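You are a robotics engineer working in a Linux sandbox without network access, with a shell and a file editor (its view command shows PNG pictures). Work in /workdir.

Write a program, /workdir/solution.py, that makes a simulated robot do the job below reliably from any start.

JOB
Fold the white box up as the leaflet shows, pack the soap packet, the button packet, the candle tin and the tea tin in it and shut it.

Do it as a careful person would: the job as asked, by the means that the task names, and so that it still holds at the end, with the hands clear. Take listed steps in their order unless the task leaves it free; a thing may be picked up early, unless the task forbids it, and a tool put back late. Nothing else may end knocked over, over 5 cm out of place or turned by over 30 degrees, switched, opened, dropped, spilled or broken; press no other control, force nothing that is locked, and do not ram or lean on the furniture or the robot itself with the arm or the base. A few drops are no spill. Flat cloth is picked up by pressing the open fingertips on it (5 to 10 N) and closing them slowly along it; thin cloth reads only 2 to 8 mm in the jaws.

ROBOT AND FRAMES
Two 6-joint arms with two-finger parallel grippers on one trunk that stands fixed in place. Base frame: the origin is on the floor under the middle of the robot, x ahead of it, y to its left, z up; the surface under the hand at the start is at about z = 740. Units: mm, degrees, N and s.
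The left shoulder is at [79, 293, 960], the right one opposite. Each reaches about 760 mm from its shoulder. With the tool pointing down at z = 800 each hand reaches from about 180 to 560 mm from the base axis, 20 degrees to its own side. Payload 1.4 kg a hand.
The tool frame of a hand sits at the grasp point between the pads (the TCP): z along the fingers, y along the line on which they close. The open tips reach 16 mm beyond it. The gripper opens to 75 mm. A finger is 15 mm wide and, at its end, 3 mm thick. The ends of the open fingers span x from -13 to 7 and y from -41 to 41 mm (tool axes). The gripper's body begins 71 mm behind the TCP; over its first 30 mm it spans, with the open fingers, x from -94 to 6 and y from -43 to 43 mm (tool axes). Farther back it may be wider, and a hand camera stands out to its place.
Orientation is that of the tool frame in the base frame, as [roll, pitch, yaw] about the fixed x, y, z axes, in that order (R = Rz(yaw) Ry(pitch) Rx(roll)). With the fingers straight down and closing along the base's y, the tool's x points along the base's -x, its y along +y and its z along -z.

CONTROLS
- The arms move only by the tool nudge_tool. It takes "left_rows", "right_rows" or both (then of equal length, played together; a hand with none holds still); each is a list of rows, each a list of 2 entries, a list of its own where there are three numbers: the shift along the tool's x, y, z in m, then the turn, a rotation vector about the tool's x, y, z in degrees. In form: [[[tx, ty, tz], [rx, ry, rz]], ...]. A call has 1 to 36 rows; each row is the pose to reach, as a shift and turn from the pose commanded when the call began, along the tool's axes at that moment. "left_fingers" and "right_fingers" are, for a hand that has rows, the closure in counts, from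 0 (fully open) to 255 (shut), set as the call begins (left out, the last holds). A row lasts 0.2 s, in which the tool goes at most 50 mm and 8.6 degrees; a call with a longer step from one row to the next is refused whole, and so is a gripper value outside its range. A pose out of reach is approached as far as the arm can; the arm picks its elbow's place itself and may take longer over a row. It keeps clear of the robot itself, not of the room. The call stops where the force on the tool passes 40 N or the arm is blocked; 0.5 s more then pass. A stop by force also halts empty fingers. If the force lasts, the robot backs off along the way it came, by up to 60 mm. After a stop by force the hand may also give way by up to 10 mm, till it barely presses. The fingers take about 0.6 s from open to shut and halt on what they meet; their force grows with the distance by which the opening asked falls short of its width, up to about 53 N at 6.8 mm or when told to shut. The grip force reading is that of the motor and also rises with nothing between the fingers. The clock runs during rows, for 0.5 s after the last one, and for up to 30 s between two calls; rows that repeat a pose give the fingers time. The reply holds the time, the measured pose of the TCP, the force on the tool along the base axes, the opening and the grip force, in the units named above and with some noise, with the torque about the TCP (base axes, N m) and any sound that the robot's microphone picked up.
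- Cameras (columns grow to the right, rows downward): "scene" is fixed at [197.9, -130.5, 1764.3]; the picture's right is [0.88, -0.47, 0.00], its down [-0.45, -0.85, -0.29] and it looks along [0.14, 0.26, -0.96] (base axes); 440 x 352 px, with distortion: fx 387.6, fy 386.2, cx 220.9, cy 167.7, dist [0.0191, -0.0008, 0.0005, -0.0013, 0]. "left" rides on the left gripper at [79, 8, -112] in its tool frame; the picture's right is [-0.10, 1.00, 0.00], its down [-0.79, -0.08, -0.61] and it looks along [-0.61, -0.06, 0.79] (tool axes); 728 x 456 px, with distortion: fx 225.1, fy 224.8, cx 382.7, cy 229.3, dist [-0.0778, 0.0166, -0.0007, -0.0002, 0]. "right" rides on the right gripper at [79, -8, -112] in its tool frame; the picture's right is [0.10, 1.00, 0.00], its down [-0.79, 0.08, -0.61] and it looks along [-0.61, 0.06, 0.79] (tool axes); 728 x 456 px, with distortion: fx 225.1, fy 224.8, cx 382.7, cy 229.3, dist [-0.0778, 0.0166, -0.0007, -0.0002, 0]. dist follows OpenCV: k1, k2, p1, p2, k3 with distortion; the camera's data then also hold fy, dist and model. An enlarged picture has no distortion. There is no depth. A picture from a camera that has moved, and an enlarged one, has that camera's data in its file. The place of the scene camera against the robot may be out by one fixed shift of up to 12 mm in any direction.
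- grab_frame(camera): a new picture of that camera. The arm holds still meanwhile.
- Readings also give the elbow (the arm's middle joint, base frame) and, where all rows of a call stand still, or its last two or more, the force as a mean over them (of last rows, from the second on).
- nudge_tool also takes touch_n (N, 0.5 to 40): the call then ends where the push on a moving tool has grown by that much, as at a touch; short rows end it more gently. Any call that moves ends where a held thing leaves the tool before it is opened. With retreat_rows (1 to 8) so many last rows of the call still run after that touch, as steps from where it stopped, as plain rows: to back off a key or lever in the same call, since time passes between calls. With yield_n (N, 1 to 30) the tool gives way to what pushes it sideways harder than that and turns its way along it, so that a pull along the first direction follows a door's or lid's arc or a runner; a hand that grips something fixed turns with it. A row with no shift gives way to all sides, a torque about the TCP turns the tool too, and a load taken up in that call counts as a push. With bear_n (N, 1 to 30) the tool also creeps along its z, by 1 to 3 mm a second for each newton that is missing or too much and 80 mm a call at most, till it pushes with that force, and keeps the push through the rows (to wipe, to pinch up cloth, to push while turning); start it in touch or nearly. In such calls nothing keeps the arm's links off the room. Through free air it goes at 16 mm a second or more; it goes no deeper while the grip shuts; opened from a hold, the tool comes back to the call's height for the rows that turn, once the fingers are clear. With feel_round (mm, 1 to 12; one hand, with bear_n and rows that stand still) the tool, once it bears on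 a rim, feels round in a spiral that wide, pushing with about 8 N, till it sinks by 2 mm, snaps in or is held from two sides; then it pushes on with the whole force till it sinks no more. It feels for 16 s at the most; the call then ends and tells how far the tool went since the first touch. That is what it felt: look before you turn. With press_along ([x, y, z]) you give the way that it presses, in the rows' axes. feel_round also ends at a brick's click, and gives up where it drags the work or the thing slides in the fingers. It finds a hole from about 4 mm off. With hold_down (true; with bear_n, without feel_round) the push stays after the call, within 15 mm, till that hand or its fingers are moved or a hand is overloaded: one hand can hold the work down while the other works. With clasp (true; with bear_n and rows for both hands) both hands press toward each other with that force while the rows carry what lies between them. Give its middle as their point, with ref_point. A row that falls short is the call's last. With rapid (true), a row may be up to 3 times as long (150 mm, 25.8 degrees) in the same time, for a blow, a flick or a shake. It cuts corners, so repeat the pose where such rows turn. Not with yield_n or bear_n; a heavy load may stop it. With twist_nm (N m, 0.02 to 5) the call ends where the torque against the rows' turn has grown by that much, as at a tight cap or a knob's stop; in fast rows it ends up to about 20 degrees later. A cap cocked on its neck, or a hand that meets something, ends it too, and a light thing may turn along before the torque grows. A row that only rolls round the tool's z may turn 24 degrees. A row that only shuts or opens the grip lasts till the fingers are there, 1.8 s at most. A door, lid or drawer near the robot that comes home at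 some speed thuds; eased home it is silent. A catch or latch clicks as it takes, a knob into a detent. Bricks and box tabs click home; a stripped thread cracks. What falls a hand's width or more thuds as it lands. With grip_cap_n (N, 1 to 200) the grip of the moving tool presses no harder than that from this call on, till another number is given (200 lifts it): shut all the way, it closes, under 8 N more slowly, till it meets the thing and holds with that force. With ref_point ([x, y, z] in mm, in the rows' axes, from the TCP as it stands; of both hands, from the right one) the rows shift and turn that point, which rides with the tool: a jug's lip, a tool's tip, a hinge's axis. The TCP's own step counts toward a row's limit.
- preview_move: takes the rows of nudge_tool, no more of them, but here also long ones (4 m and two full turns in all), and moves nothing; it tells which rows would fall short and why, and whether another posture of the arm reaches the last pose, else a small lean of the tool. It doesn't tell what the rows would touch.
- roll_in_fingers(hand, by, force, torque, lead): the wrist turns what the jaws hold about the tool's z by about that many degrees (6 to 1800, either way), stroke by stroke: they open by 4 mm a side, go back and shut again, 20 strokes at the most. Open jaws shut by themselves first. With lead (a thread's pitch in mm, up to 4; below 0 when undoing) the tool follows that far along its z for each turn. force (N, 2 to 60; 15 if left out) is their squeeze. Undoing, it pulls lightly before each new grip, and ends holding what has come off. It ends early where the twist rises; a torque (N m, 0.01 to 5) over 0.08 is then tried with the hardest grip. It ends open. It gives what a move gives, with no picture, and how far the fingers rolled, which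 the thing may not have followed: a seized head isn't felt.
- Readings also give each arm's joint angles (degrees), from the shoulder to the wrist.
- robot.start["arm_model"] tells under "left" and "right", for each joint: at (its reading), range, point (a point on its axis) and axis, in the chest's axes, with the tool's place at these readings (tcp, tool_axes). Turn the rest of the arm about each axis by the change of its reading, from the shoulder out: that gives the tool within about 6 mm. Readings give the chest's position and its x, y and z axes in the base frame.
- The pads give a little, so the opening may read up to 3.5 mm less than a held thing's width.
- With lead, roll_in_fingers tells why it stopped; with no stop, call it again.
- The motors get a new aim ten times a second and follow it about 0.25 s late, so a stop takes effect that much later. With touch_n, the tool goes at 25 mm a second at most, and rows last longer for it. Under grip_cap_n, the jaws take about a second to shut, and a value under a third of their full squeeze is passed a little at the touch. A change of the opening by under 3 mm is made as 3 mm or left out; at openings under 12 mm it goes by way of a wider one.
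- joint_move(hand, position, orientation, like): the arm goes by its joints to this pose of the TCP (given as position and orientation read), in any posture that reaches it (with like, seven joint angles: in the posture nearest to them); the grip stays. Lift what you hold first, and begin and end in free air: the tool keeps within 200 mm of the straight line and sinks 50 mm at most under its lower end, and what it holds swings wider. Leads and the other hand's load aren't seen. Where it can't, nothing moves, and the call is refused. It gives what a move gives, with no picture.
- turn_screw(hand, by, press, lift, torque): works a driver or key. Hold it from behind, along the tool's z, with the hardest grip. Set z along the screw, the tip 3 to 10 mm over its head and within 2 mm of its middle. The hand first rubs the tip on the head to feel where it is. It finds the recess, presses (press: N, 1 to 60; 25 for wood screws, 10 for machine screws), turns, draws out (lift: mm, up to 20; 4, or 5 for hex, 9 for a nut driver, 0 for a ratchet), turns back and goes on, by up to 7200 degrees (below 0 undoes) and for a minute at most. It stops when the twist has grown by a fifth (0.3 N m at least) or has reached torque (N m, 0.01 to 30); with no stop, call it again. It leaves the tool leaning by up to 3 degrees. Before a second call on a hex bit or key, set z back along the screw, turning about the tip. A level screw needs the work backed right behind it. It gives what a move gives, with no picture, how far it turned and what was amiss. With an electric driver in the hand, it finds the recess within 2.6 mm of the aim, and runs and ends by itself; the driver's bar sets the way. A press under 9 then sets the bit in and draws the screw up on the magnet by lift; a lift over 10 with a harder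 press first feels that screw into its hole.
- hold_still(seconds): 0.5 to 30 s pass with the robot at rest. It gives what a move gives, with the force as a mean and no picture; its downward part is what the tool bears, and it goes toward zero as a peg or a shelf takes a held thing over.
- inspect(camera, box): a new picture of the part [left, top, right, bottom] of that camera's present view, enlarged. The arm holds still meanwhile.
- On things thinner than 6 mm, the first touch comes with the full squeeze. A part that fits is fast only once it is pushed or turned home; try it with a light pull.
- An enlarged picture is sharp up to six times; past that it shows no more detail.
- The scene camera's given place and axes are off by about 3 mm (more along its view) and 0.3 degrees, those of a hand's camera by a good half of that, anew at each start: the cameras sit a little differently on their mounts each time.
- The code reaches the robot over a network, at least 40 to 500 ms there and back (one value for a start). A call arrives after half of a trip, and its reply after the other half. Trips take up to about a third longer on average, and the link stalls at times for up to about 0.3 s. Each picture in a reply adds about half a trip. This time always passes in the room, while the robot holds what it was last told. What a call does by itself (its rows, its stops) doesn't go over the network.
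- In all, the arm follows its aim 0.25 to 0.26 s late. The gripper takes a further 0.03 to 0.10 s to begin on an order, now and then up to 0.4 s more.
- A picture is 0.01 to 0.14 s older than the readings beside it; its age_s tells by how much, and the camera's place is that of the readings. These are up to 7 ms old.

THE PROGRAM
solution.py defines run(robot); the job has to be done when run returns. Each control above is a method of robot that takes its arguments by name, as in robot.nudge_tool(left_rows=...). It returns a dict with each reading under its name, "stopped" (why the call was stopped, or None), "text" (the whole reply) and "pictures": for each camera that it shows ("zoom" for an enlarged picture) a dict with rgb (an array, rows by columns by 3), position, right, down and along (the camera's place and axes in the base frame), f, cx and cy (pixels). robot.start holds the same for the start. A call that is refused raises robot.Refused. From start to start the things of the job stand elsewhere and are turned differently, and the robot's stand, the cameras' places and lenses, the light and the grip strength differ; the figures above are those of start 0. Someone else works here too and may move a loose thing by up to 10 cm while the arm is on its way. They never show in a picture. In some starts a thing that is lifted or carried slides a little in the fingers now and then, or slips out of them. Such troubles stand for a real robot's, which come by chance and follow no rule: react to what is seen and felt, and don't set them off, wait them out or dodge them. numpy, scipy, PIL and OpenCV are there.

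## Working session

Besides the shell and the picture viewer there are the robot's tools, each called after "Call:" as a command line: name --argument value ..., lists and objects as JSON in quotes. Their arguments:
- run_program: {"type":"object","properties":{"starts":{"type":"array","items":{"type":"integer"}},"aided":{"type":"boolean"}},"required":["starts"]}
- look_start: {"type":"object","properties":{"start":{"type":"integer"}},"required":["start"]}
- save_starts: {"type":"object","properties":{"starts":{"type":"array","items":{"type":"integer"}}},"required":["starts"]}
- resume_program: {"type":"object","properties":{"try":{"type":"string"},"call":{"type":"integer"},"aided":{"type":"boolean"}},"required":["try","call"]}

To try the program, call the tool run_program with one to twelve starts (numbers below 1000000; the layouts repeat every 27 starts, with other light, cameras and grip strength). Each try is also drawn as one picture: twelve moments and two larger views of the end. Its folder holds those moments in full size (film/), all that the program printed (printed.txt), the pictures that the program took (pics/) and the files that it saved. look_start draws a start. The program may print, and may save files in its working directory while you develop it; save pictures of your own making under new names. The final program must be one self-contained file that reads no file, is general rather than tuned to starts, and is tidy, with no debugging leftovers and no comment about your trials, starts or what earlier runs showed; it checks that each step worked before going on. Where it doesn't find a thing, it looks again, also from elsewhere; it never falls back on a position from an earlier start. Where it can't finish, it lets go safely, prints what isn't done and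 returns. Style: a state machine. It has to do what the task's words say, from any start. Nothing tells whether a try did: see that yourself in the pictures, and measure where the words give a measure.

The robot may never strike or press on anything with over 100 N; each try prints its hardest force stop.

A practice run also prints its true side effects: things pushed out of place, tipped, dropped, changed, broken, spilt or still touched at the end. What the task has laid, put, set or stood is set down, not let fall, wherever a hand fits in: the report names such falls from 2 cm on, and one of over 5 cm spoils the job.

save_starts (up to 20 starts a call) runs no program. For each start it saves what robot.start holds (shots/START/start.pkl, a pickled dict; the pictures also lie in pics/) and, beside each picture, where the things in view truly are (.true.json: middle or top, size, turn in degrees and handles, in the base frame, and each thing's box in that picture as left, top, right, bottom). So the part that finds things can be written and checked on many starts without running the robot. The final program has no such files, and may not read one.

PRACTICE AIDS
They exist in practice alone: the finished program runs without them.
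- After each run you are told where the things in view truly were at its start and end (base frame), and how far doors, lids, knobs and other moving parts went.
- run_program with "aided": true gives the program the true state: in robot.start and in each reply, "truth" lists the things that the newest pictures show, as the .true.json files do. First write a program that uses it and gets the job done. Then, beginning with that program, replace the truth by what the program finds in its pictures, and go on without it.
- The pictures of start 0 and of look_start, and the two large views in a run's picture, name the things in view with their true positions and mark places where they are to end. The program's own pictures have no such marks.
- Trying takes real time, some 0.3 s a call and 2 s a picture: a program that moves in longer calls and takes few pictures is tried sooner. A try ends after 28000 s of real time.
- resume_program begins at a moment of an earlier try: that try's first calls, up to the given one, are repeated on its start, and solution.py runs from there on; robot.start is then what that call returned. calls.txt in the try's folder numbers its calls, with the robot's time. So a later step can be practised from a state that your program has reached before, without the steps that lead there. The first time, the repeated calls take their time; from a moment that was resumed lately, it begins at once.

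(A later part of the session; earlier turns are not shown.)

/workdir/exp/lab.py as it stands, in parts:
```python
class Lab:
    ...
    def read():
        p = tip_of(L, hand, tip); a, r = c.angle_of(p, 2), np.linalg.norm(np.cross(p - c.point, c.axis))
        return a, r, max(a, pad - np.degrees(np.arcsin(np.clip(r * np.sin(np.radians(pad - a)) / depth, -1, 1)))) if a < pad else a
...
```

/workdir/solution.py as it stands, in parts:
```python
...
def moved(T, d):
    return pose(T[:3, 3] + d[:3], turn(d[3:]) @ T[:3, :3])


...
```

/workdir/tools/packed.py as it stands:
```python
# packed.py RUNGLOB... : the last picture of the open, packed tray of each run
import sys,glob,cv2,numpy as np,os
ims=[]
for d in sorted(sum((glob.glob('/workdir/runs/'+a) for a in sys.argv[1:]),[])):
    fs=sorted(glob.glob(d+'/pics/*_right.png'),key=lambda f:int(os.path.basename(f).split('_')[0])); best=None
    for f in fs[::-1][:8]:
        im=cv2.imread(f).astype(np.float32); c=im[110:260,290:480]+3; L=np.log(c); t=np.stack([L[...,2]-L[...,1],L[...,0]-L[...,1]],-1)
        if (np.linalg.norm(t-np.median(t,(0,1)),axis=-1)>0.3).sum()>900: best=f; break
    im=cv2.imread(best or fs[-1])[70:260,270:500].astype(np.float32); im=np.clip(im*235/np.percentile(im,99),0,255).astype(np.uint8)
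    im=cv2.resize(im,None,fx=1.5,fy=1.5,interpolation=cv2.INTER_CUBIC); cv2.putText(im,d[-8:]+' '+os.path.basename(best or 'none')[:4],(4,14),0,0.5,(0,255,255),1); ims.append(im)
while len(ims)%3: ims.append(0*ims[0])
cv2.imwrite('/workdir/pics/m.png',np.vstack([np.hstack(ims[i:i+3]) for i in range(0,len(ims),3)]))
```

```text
truly, at the start (base frame, mm): white box middle [286.0, 84.0, 741.0], turned -73.0 degrees; soap packet middle [219.0, 313.0, 749.0], turned 21.0 degrees; white box inside top [287.0, 84.0, 743.0], turned -73.0 degrees; button packet middle [323.0, -179.0, 749.0], turned 1.0 degrees; candle tin middle [346.0, 362.0, 750.0], turned 148.0 degrees; tea tin middle [372.0, -114.0, 750.0], turned 105.0 degrees; white box right front ear middle [230.0, -59.0, 741.0], turned to -0.0 degrees (shut 90.0, open 0.0); white box left back ear middle [339.0, 226.0, 741.0], turned to 0.0 degrees (shut 90.0, open 0.0); white box right side middle [321.0, -31.0, 741.0], turned to 0.0 degrees (shut 90.0, open 0.0); white box left side middle [250.0, 199.0, 741.0], turned to 0.0 degrees (shut 90.0, open 0.0); white box left lid wing middle [429.0, 242.0, 741.0], turned to 0.0 degrees (shut 90.0, open 0.0); white box front wall middle [197.0, 57.0, 741.0], turned to -0.0 degrees (shut 90.0, open 0.0); white box wall top middle [171.0, 49.0, 741.0], turned to -0.0 degrees (shut 90.0, open 0.0); white box inner wall middle [146.0, 41.0, 741.0], turned to -0.0 degrees (shut 90.0, open 0.0); white box right back ear middle [409.0, -4.0, 741.0], turned to 0.0 degrees (shut 90.0, open 0.0); white box back wall middle [374.0, 111.0, 741.0], turned to -0.0 degrees (shut 90.0, open 0.0)
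truly, at the end (base frame, mm): white box middle [309.0, -65.0, 741.0], turned -1.0 degrees; white box inside top [309.0, -63.0, 743.0], turned -1.0 degrees; white box wall top middle [308.0, -131.0, 788.0], turned to 91.8 degrees (shut 90.0, open 0.0); white box front wall middle [308.0, -134.0, 765.0], turned to 89.4 degrees (shut 90.0, open 0.0); white box inner wall middle [308.0, -127.0, 765.0], turned to 87.4 degrees (shut 90.0, open 0.0); white box lid flap middle [308.0, -123.0, 769.0], turned to 86.9 degrees (shut 90.0, open 0.0); white box left front ear middle [241.0, -129.0, 765.0], turned to 89.6 degrees (shut 90.0, open 0.0); orange t-shirt middle [382.0, -481.0, 766.0], its own corners (two of the hem, then the upper outer ends) [[401.0, -481.0, 741.0], [345.0, -442.0, 741.0], [310.0, -419.0, 745.0], [472.0, -519.0, 741.0]], the middle of its top edge [332.0, -377.0, 741.0], 24% lying open; white box lid middle [310.0, -58.0, 789.0], turned to 92.6 degrees (shut 90.0, open 0.0); white box right side middle [406.0, -67.0, 765.0], turned to 89.5 degrees (shut 90.0, open 0.0); white box left lid wing middle [219.0, -59.0, 771.0], turned to 93.6 degrees (shut 90.0, open 0.0); white box left side middle [213.0, -63.0, 765.0], turned to 89.4 degrees (shut 90.0, open 0.0); white box back wall middle [311.0, 5.0, 765.0], turned to 87.3 degrees (shut 90.0, open 0.0); white box left back ear middle [240.0, 3.0, 765.0], turned to 89.4 degrees (shut 90.0, open 0.0)
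truly, parts that move: white box right front ear turns from 90 (shut) to 0 (open) degrees: -0 at the start, -2.3 to 156.1 on the way, 89.6 at the end; white box left back ear turns from 90 (shut) to 0 (open) degrees: 0 at the start, -2.3 to 158.9 on the way, 89.4 at the end; white box right side turns from 90 (shut) to 0 (open) degrees: 0 at the start, 0 to 135.5 on the way, 89.5 at the end; white box left side turns from 90 (shut) to 0 (open) degrees: 0 at the start, 0 to 135.5 on the way, 89.4 at the end; white box left lid wing turns from 90 (shut) to 0 (open) degrees: 0 at the start, 0 to 159.2 on the way, 93.6 at the end; white box front wall turns from 90 (shut) to 0 (open) degrees: -0 at the start, -0 to 100.9 on the way, 89.4 at the end; white box wall top turns from 90 (shut) to 0 (open) degrees: -0 at the start, -0.1 to 98.4 on the way, 91.8 at the end; white box inner wall turns from 90 (shut) to 0 (open) degrees: -0 at the start, -0 to 104.6 on the way, 87.4 at the end
The box is folded, packed and shut.

start 521: the program ran to its end; ended at 1175 s after 1192 calls; force stops 0; side effects: none; picture: runs/084_start521/film.png
truly, at the start (base frame, mm): white box middle [398.0, 91.0, 741.0], turned -80.0 degrees; soap packet middle [356.0, 286.0, 749.0], turned 87.0 degrees; white box inside top [399.0, 91.0, 743.0], turned -80.0 degrees; button packet middle [343.0, -185.0, 749.0], turned -74.0 degrees; candle tin middle [274.0, 332.0, 750.0], turned -34.0 degrees; tea tin middle [487.0, -126.0, 750.0], turned -83.0 degrees; white box right front ear middle [324.0, -44.0, 741.0], turned to -0.0 degrees (shut 90.0, open 0.0); white box left side middle [377.0, 209.0, 741.0], turned to 0.0 degrees (shut 90.0, open 0.0); white box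 inner wall middle [254.0, 66.0, 741.0], turned to -0.0 degrees (shut 90.0, open 0.0); white box wall top middle [280.0, 70.0, 741.0], turned to -0.0 degrees (shut 90.0, open 0.0); white box left front ear middle [284.0, 193.0, 741.0], turned to -0.0 degrees (shut 90.0, open 0.0); white box front wall middle [306.0, 75.0, 741.0], turned to -0.0 degrees (shut 90.0, open 0.0); white box left back ear middle [468.0, 224.0, 741.0], turned to 0.0 degrees (shut 90.0, open 0.0); white box right side middle [418.0, -28.0, 741.0], turned to 0.0 degrees (shut 90.0, open 0.0); white box left lid wing middle [560.0, 230.0, 741.0], turned to 0.0 degrees (shut 90.0, open 0.0); white box back wall middle [489.0, 106.0, 741.0], turned to -0.0 degrees (shut 90.0, open 0.0)
truly, at the end (base frame, mm): white box middle [344.0, -60.0, 741.0], turned 0.0 degrees; white box inside top [344.0, -58.0, 743.0], turned 0.0 degrees; white box wall top middle [344.0, -126.0, 789.0], turned to 90.4 degrees (shut 90.0, open 0.0); white box front wall middle [344.0, -129.0, 765.0], turned to 89.4 degrees (shut 90.0, open 0.0); white box inner wall middle [344.0, -122.0, 765.0], turned to 88.7 degrees (shut 90.0, open 0.0); white box lid flap middle [344.0, -117.0, 769.0], turned to 86.9 degrees (shut 90.0, open 0.0); white box left front ear middle [276.0, -126.0, 765.0], turned to 89.6 degrees (shut 90.0, open 0.0); white box lid middle [344.0, -53.0, 789.0], turned to 92.6 degrees (shut 90.0, open 0.0); orange t-shirt middle [481.0, -481.0, 766.0], its own corners (two of the hem, then the upper outer ends) [[501.0, -481.0, 741.0], [445.0, -443.0, 741.0], [410.0, -419.0, 745.0], [572.0, -519.0, 741.0]], the middle of its top edge [432.0, -377.0, 741.0], 24% lying open; white box left lid wing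 middle [252.0, -56.0, 771.0], turned to 91.2 degrees (shut 90.0, open 0.0); white box left side middle [247.0, -60.0, 765.0], turned to 89.2 degrees (shut 90.0, open 0.0); white box right side middle [441.0, -59.0, 765.0], turned to 89.7 degrees (shut 90.0, open 0.0); white box back wall middle [344.0, 11.0, 765.0], turned to 87.3 degrees (shut 90.0, open 0.0); white box left back ear middle [273.0, 6.0, 765.0], turned to 89.4 degrees (shut 90.0, open 0.0)
truly, parts that move: white box right front ear turns from 90 (shut) to 0 (open) degrees: -0 at the start, -1.1 to 143.7 on the way, 89.6 at the end; white box left side turns from 90 (shut) to 0 (open) degrees: 0 at the start, 0 to 135.2 on the way, 89.2 at the end; white box inner wall turns from 90 (shut) to 0 (open) degrees: -0 at the start, -0 to 107.4 on the way, 88.7 at the end; white box wall top turns from 90 (shut) to 0 (open) degrees: -0 at the start, -0 to 97.7 on the way, 90.4 at the end; white box left front ear turns from 90 (shut) to 0 (open) degrees: -0 at the start, -1.7 to 144.9 on the way, 89.6 at the end; white box front wall turns from 90 (shut) to 0 (open) degrees: -0 at the start, -0 to 95.9 on the way, 89.4 at the end; white box left back ear turns from 90 (shut) to 0 (open) degrees: 0 at the start, -1.7 to 158.7 on the way, 89.4 at the end; white box right side turns from 90 (shut) to 0 (open) degrees: 0 at the start, 0 to 134.8 on the way, 89.7 at the end
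The box is folded, packed and shut.

start 524: the program ran to its end; ended at 1126 s after 1171 calls; force stops 0; side effects: none; picture: runs/084_start524/film.png
truly, at the start (base frame, mm): white box middle [354.0, 82.0, 741.0], turned -94.0 degrees; soap packet middle [357.0, 322.0, 749.0], turned -113.0 degrees; white box inside top [356.0, 82.0, 743.0], turned -94.0 degrees; button packet middle [339.0, -147.0, 749.0], turned -120.0 degrees; candle tin middle [482.0, 325.0, 750.0], turned -21.0 degrees; tea tin middle [267.0, -274.0, 750.0], turned 163.0 degrees; white box right front ear middle [252.0, -32.0, 741.0], turned to -0.0 degrees (shut 90.0, open 0.0); white box left side middle [362.0, 202.0, 741.0], turned to 0.0 degrees (shut 90.0, open 0.0); white box right side middle [346.0, -38.0, 741.0], turned to 0.0 degrees (shut 90.0, open 0.0); white box left front ear middle [267.0, 208.0, 741.0], turned to -0.0 degrees (shut 90.0, open 0.0); white box left back ear middle [454.0, 195.0, 741.0], turned to 0.0 degrees (shut 90.0, open 0.0); white box front wall middle [262.0, 88.0, 741.0], turned to -0.0 degrees (shut 90.0, open 0.0); white box wall top middle [235.0, 89.0, 741.0], turned to -0.0 degrees (shut 90.0, open 0.0); white box inner wall middle [208.0, 91.0, 741.0], turned to -0.0 degrees (shut 90.0, open 0.0); white box back wall middle [447.0, 76.0, 741.0], turned to -0.0 degrees (shut 90.0, open 0.0); white box right back ear middle [438.0, -44.0, 741.0], turned to 0.0 degrees (shut 90.0, open 0.0)
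truly, at the end (base frame, mm): white box wall top middle [325.0, -131.0, 788.0], turned to 90.9 degrees (shut 90.0, open 0.0); white box front wall middle [325.0, -134.0, 765.0], turned to 89.4 degrees (shut 90.0, open 0.0); white box inner wall middle [325.0, -127.0, 765.0], turned to 88.2 degrees (shut 90.0, open 0.0); white box lid flap middle [326.0, -122.0, 769.0], turned to 86.9 degrees (shut 90.0, open 0.0); white box left front ear middle [258.0, -128.0, 765.0], turned to 89.6 degrees (shut 90.0, open 0.0); orange t-shirt middle [432.0, -481.0, 766.0], its own corners (two of the hem, then the upper outer ends) [[451.0, -481.0, 741.0], [395.0, -442.0, 741.0], [360.0, -419.0, 745.0], [522.0, -519.0, 741.0]], the middle of its top edge [382.0, -377.0, 741.0], 24% lying open; white box lid middle [328.0, -57.0, 789.0], turned to 92.6 degrees (shut 90.0, open 0.0); white box right side middle [424.0, -68.0, 765.0], turned to 89.7 degrees (shut 90.0, open 0.0); white box left lid wing middle [236.0, -57.0, 771.0], turned to 90.5 degrees (shut 90.0, open 0.0); white box left side middle [231.0, -61.0, 765.0], turned to 89.3 degrees (shut 90.0, open 0.0); white box back wall middle [330.0, 6.0, 765.0], turned to 87.3 degrees (shut 90.0, open 0.0); white box left back ear middle [260.0, 4.0, 765.0], turned to 89.4 degrees (shut 90.0, open 0.0); white box leaflet middle [739.0, 132.0, 873.0], turned -81.0 degrees
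truly, parts that move: white box right front ear turns from 90 (shut) to 0 (open) degrees: -0 at the start, -0.8 to 146.9 on the way, 89.6 at the end; white box left side turns from 90 (shut) to 0 (open) degrees: 0 at the start, 0 to 135.2 on the way, 89.3 at the end; white box right side turns from 90 (shut) to 0 (open) degrees: 0 at the start, 0 to 134.6 on the way, 89.7 at the end; white box left front ear turns from 90 (shut) to 0 (open) degrees: -0 at the start, -1.7 to 143.7 on the way, 89.6 at the end; white box left back ear turns from 90 (shut) to 0 (open) degrees: 0 at the start, -1.7 to 159.2 on the way, 89.4 at the end; white box front wall turns from 90 (shut) to 0 (open) degrees: -0 at the start, -0 to 96.1 on the way, 89.4 at the end; white box wall top turns from 90 (shut) to 0 (open) degrees: -0 at the start, -0 to 97.6 on the way, 90.9 at the end; white box inner wall turns from 90 (shut) to 0 (open) degrees: -0 at the start, -0 to 109.8 on the way, 88.2 at the end
The box is folded, packed and shut.

start 525: the program ran to its end; ended at 1185 s after 1196 calls; force stops 0; side effects: none; picture: runs/084_start525/film.png
truly, at the start (base frame, mm): white box middle [409.0, 58.0, 741.0], turned -81.0 degrees; soap packet middle [463.0, 287.0, 749.0], turned 23.0 degrees; white box inside top [410.0, 58.0, 743.0], turned -81.0 degrees; button packet middle [571.0, -102.0, 749.0], turned -170.0 degrees; candle tin middle [335.0, 251.0, 750.0], turned -169.0 degrees; tea tin middle [451.0, -159.0, 750.0], turned 64.0 degrees; white box left front ear middle [296.0, 161.0, 741.0], turned to -0.0 degrees (shut 90.0, open 0.0); orange t-shirt middle [481.0, -481.0, 766.0], its own corners (two of the hem, then the upper outer ends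) [[501.0, -481.0, 741.0], [445.0, -443.0, 741.0], [410.0, -419.0, 745.0], [572.0, -519.0, 741.0]], the middle of its top edge [432.0, -377.0, 741.0], 24% lying open; white box left side middle [390.0, 176.0, 741.0], turned to 0.0 degrees (shut 90.0, open 0.0); white box left back ear middle [481.0, 191.0, 741.0], turned to 0.0 degrees (shut 90.0, open 0.0); white box front wall middle [317.0, 43.0, 741.0], turned to -0.0 degrees (shut 90.0, open 0.0); white box wall top middle [290.0, 39.0, 741.0], turned to -0.0 degrees (shut 90.0, open 0.0); white box inner wall middle [264.0, 35.0, 741.0], turned to -0.0 degrees (shut 90.0, open 0.0); white box back wall middle [500.0, 73.0, 741.0], turned to -0.0 degrees (shut 90.0, open 0.0); white box left lid wing middle [572.0, 195.0, 741.0], turned to 0.0 degrees (shut 90.0, open 0.0); white box lid middle [587.0, 86.0, 741.0], turned to -0.0 degrees (shut 90.0, open 0.0)
truly, at the end (base frame, mm): white box inside top [332.0, -61.0, 743.0], turned 0.0 degrees; white box wall top middle [332.0, -129.0, 789.0], turned to 90.2 degrees (shut 90.0, open 0.0); white box front wall middle [332.0, -132.0, 765.0], turned to 89.4 degrees (shut 90.0, open 0.0); white box inner wall middle [332.0, -125.0, 765.0], turned to 89.0 degrees (shut 90.0, open 0.0); white box lid flap middle [332.0, -120.0, 769.0], turned to 86.9 degrees (shut 90.0, open 0.0); white box left front ear middle [265.0, -129.0, 765.0], turned to 89.6 degrees (shut 90.0, open 0.0); white box lid middle [332.0, -56.0, 788.0], turned to 92.7 degrees (shut 90.0, open 0.0); orange t-shirt middle [481.0, -481.0, 766.0], its own corners (two of the hem, then the upper outer ends) [[501.0, -481.0, 741.0], [445.0, -443.0, 741.0], [410.0, -419.0, 745.0], [572.0, -519.0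, 741.0]], the middle of its top edge [432.0, -377.0, 741.0], 24% lying open; white box left lid wing middle [241.0, -58.0, 771.0], turned to 91.7 degrees (shut 90.0, open 0.0); white box right side middle [429.0, -63.0, 765.0], turned to 89.6 degrees (shut 90.0, open 0.0); white box left side middle [235.0, -63.0, 765.0], turned to 89.2 degrees (shut 90.0, open 0.0); white box back wall middle [332.0, 7.0, 765.0], turned to 87.3 degrees (shut 90.0, open 0.0); white box left back ear middle [262.0, 3.0, 765.0], turned to 89.4 degrees (shut 90.0, open 0.0)
truly, parts that move: white box left front ear turns from 90 (shut) to 0 (open) degrees: -0 at the start, -1.6 to 144.3 on the way, 89.6 at the end; white box left side turns from 90 (shut) to 0 (open) degrees: 0 at the start, 0 to 135.1 on the way, 89.2 at the end; white box left back ear turns from 90 (shut) to 0 (open) degrees: 0 at the start, -1.6 to 158.5 on the way, 89.4 at the end; white box front wall turns from 90 (shut) to 0 (open) degrees: -0 at the start, -0 to 95.7 on the way, 89.4 at the end; white box wall top turns from 90 (shut) to 0 (open) degrees: -0 at the start, -0 to 97.4 on the way, 90.2 at the end; white box inner wall turns from 90 (shut) to 0 (open) degrees: -0 at the start, -0 to 108.6 on the way, 89 at the end; white box back wall turns from 90 (shut) to 0 (open) degrees: -0 at the start, -0.8 to 90.6 on the way, 87.3 at the end; white box left lid wing turns from 90 (shut) to 0 (open) degrees: 0 at the start, 0 to 155.9 on the way, 91.7 at the end
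The box is folded, packed and shut.
```

```bash
cd /workdir
cmp solution.py runs/084_start512/solution.py && echo same-file
python3 tools/packed.py '084_*' && python3 -c "
import cv2; im=cv2.imread('/workdir/pics/m.png'); cv2.imwrite('/workdir/pics/packed084.png',cv2.resize(im,None,fx=0.7,fy=0.7,interpolation=cv2.INTER_AREA))"
echo '--- file checks'; grep -n 'open(\|pickle\|truth\|imwrite\|np.load\|np.save\|json\|TODO\|debug' solution.py; grep -n 'print(' solution.py; grep -n -i '#.*\(trial\|start [0-9]\|earlier run\|tried\)' solution.py; awk 'length>140' solution.py | wc -l; python3 -m pyflakes solution.py 2>&1 | head -5
echo '--- layouts'; ls runs | grep '^08[234]_' | sed 's/.*start//' | awk '{print $1%27}' | sort -nu | wc -l
echo '--- troubles'; grep -c Trouble runs/08[234]_*/printed.txt | grep -v ':0'
python3 - <<'E'
import glob,os,cv2,numpy as np
rows=[]
for d in sorted(glob.glob('/workdir/runs/08[234]_*')):
    t=open(d+'/printed.txt').read()
    if 'no longer' not in t and 'has moved' not in t: continue
    n=[int(l.split()[0]) for l in open(d+'/calls.txt') if 'joint_move' in l][0]
    fs=sorted(glob.glob(d+'/pics/*.png'),key=lambda f:int(os.path.basename(f).split('_')[0]))
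    fs=[f for f in fs if int(os.path.basename(f).split('_')[0])<=n]
    ims=[]
    for f in fs[-2:]:
        im=cv2.imread(f)[60:400,230:540].astype(np.float32); im=np.clip(im*235/np.percentile(im,99),0,255).astype(np.uint8)
        im=cv2.resize(im,None,fx=0.52,fy=0.52,interpolation=cv2.INTER_AREA); cv2.putText(im,d[-3:]+' '+os.path.basename(f)[:-4],(3,12),0,0.4,(0,255,255),1); ims.append(im)
    rows.append(np.vstack(ims))
cv2.imwrite('/workdir/pics/moved.png',np.hstack(rows))
E
```

```text
same-file
--- file checks
859:def footprint(box, cells=None):
890:        inside = footprint(Box(pose(MAP[origin], turn(heading * Z))))
905:        loose = footprint(blank)
1798:                print(f'Trouble while trying to {self.STEPS[self.state]}: {failure}')
1803:                    print('Not done:', '; '.join(self.STEPS[step] for step in steps[steps.index(self.state):]))
1805:        print('The box is folded, packed and shut.')
1822:                print('Trouble while backing off:', failure)
1834:        box, cells, names = self.box, footprint(self.box), list(STATIONS)
1838:                footprint(Box(place, box.angles), cells)
0
python3.13: No module named pyflakes
--- layouts
27
--- troubles
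runs/082_start414/printed.txt:1
runs/082_start418/printed.txt:2
runs/083_start503/printed.txt:1
runs/083_start506/printed.txt:1
runs/084_start513/printed.txt:1
runs/084_start514/printed.txt:1
runs/084_start515/printed.txt:1
runs/084_start516/printed.txt:1
runs/084_start519/printed.txt:1
```

View /workdir/pics/packed084.png

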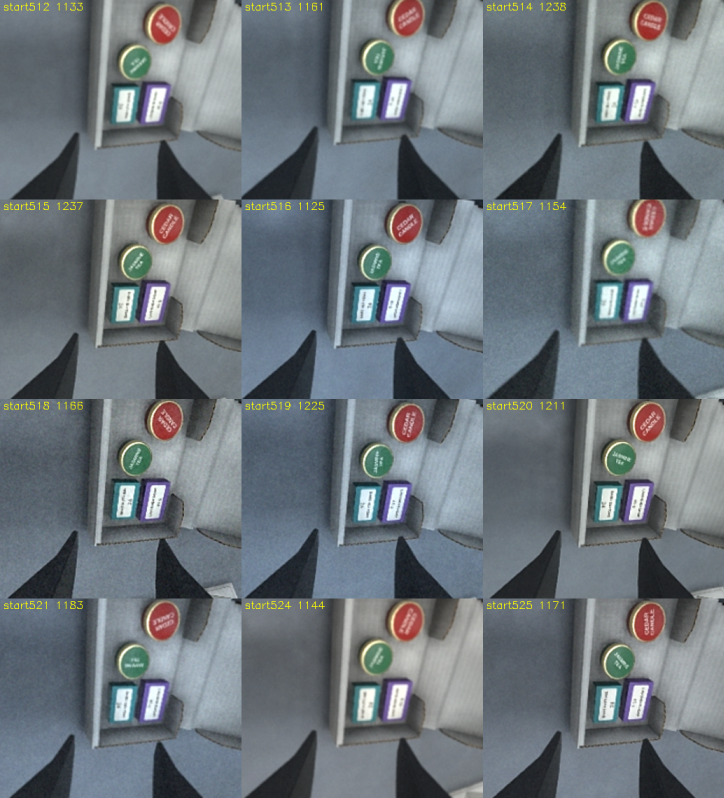

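View /workdir/pics/moved.png

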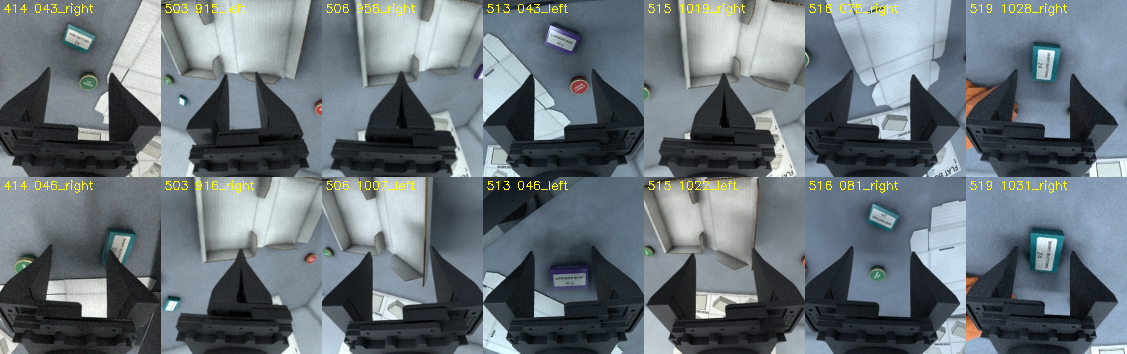

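```bash
cd /workdir && python3 - <<'E'
import glob,os,cv2,numpy as np
cols=[]
for d in sorted(glob.glob('/workdir/runs/08[234]_*')):
    t=open(d+'/printed.txt').read()
    if 'no longer' not in t and 'has moved' not in t: continue
    calls=[l.split() for l in open(d+'/calls.txt')]
    n=[int(c[0]) for c in calls if c[-1]=='joint_move'][0]
    grabs=[int(c[0]) for c in calls if c[-1]=='grab_frame']; k=sum(g<n for g in grabs)
    fs=sorted((f for f in glob.glob(d+'/pics/*.png') if not os.path.basename(f).startswith('000_')),key=lambda f:int(os.path.basename(f).split('_')[0]))
    num=[int(os.path.basename(f).split('_')[0]) for f in fs]
    print(d[-3:],'grabs',len(grabs),'pics',len(fs),'last grabs',grabs[k-3:k],'pics near',[x for x in num if abs(x-n)<25])
E
```

```text
414 grabs 123 pics 123 last grabs [32, 37, 40] pics near [26, 27, 31, 32, 36, 37, 43, 46, 59, 60, 66, 70]
503 grabs 132 pics 132 last grabs [921, 926, 929] pics near [912, 915, 916]
506 grabs 127 pics 127 last grabs [992, 997, 1000] pics near [1007, 1008, 1011, 1012, 1015, 1016, 1021, 1024, 1027]
513 grabs 123 pics 123 last grabs [32, 37, 40] pics near [23, 26, 27, 31, 32, 36, 37, 43, 46, 59, 60, 66, 69]
515 grabs 132 pics 132 last grabs [1007, 1012, 1015] pics near [1018, 1019, 1022, 1023, 1026, 1027, 1032, 1035, 1038]
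516 grabs 118 pics 118 last grabs [66, 71, 74] pics near [74, 75, 81, 85, 97, 98, 104]
519 grabs 132 pics 132 last grabs [1032, 1037, 1040] pics near [1025, 1028, 1031, 1054, 1055, 1060, 1065, 1068, 1071]
```

```bash
cd /workdir && python3 - <<'E'
import glob,os,cv2,numpy as np
cols=[]
for d in sorted(glob.glob('/workdir/runs/08[234]_*')):
    t=open(d+'/printed.txt').read()
    if 'no longer' not in t and 'has moved' not in t: continue
    calls=[l.split() for l in open(d+'/calls.txt')]
    n=[int(c[0]) for c in calls if c[-1]=='joint_move'][0]
    k=sum(c[-1]=='grab_frame' and int(c[0])<n for c in calls)
    fs=sorted((f for f in glob.glob(d+'/pics/*.png') if not os.path.basename(f).startswith('000_')),key=lambda f:int(os.path.basename(f).split('_')[0]))
    ims=[]
    for f in fs[k-2:k]:
        im=cv2.imread(f)[60:400,230:540].astype(np.float32); im=np.clip(im*235/np.percentile(im,99),0,255).astype(np.uint8)
        im=cv2.resize(im,None,fx=0.52,fy=0.52,interpolation=cv2.INTER_AREA); cv2.putText(im,d[-3:]+' '+os.path.basename(f)[:-4],(3,12),0,0.4,(0,255,255),1); ims.append(im)
    cols.append(np.vstack(ims))
cv2.imwrite('/workdir/pics/moved.png',np.hstack(cols))
E
cmp solution.py old/final_082.py && echo unchanged
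```

```text
unchanged
```

View /workdir/pics/moved.png

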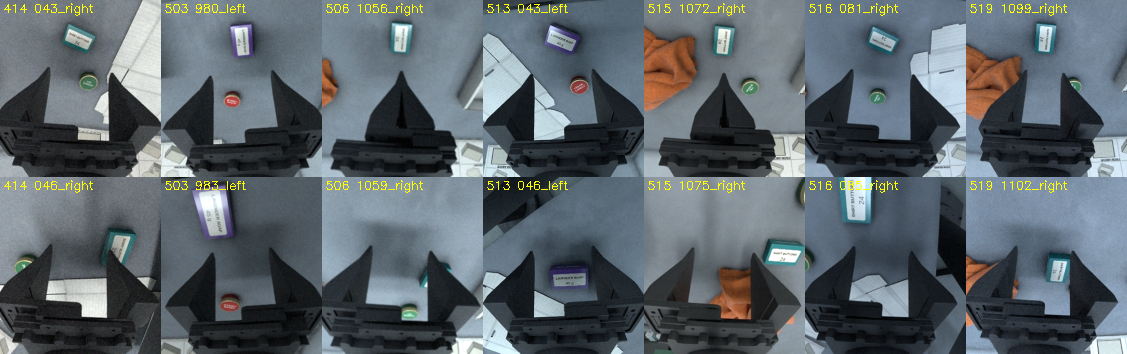

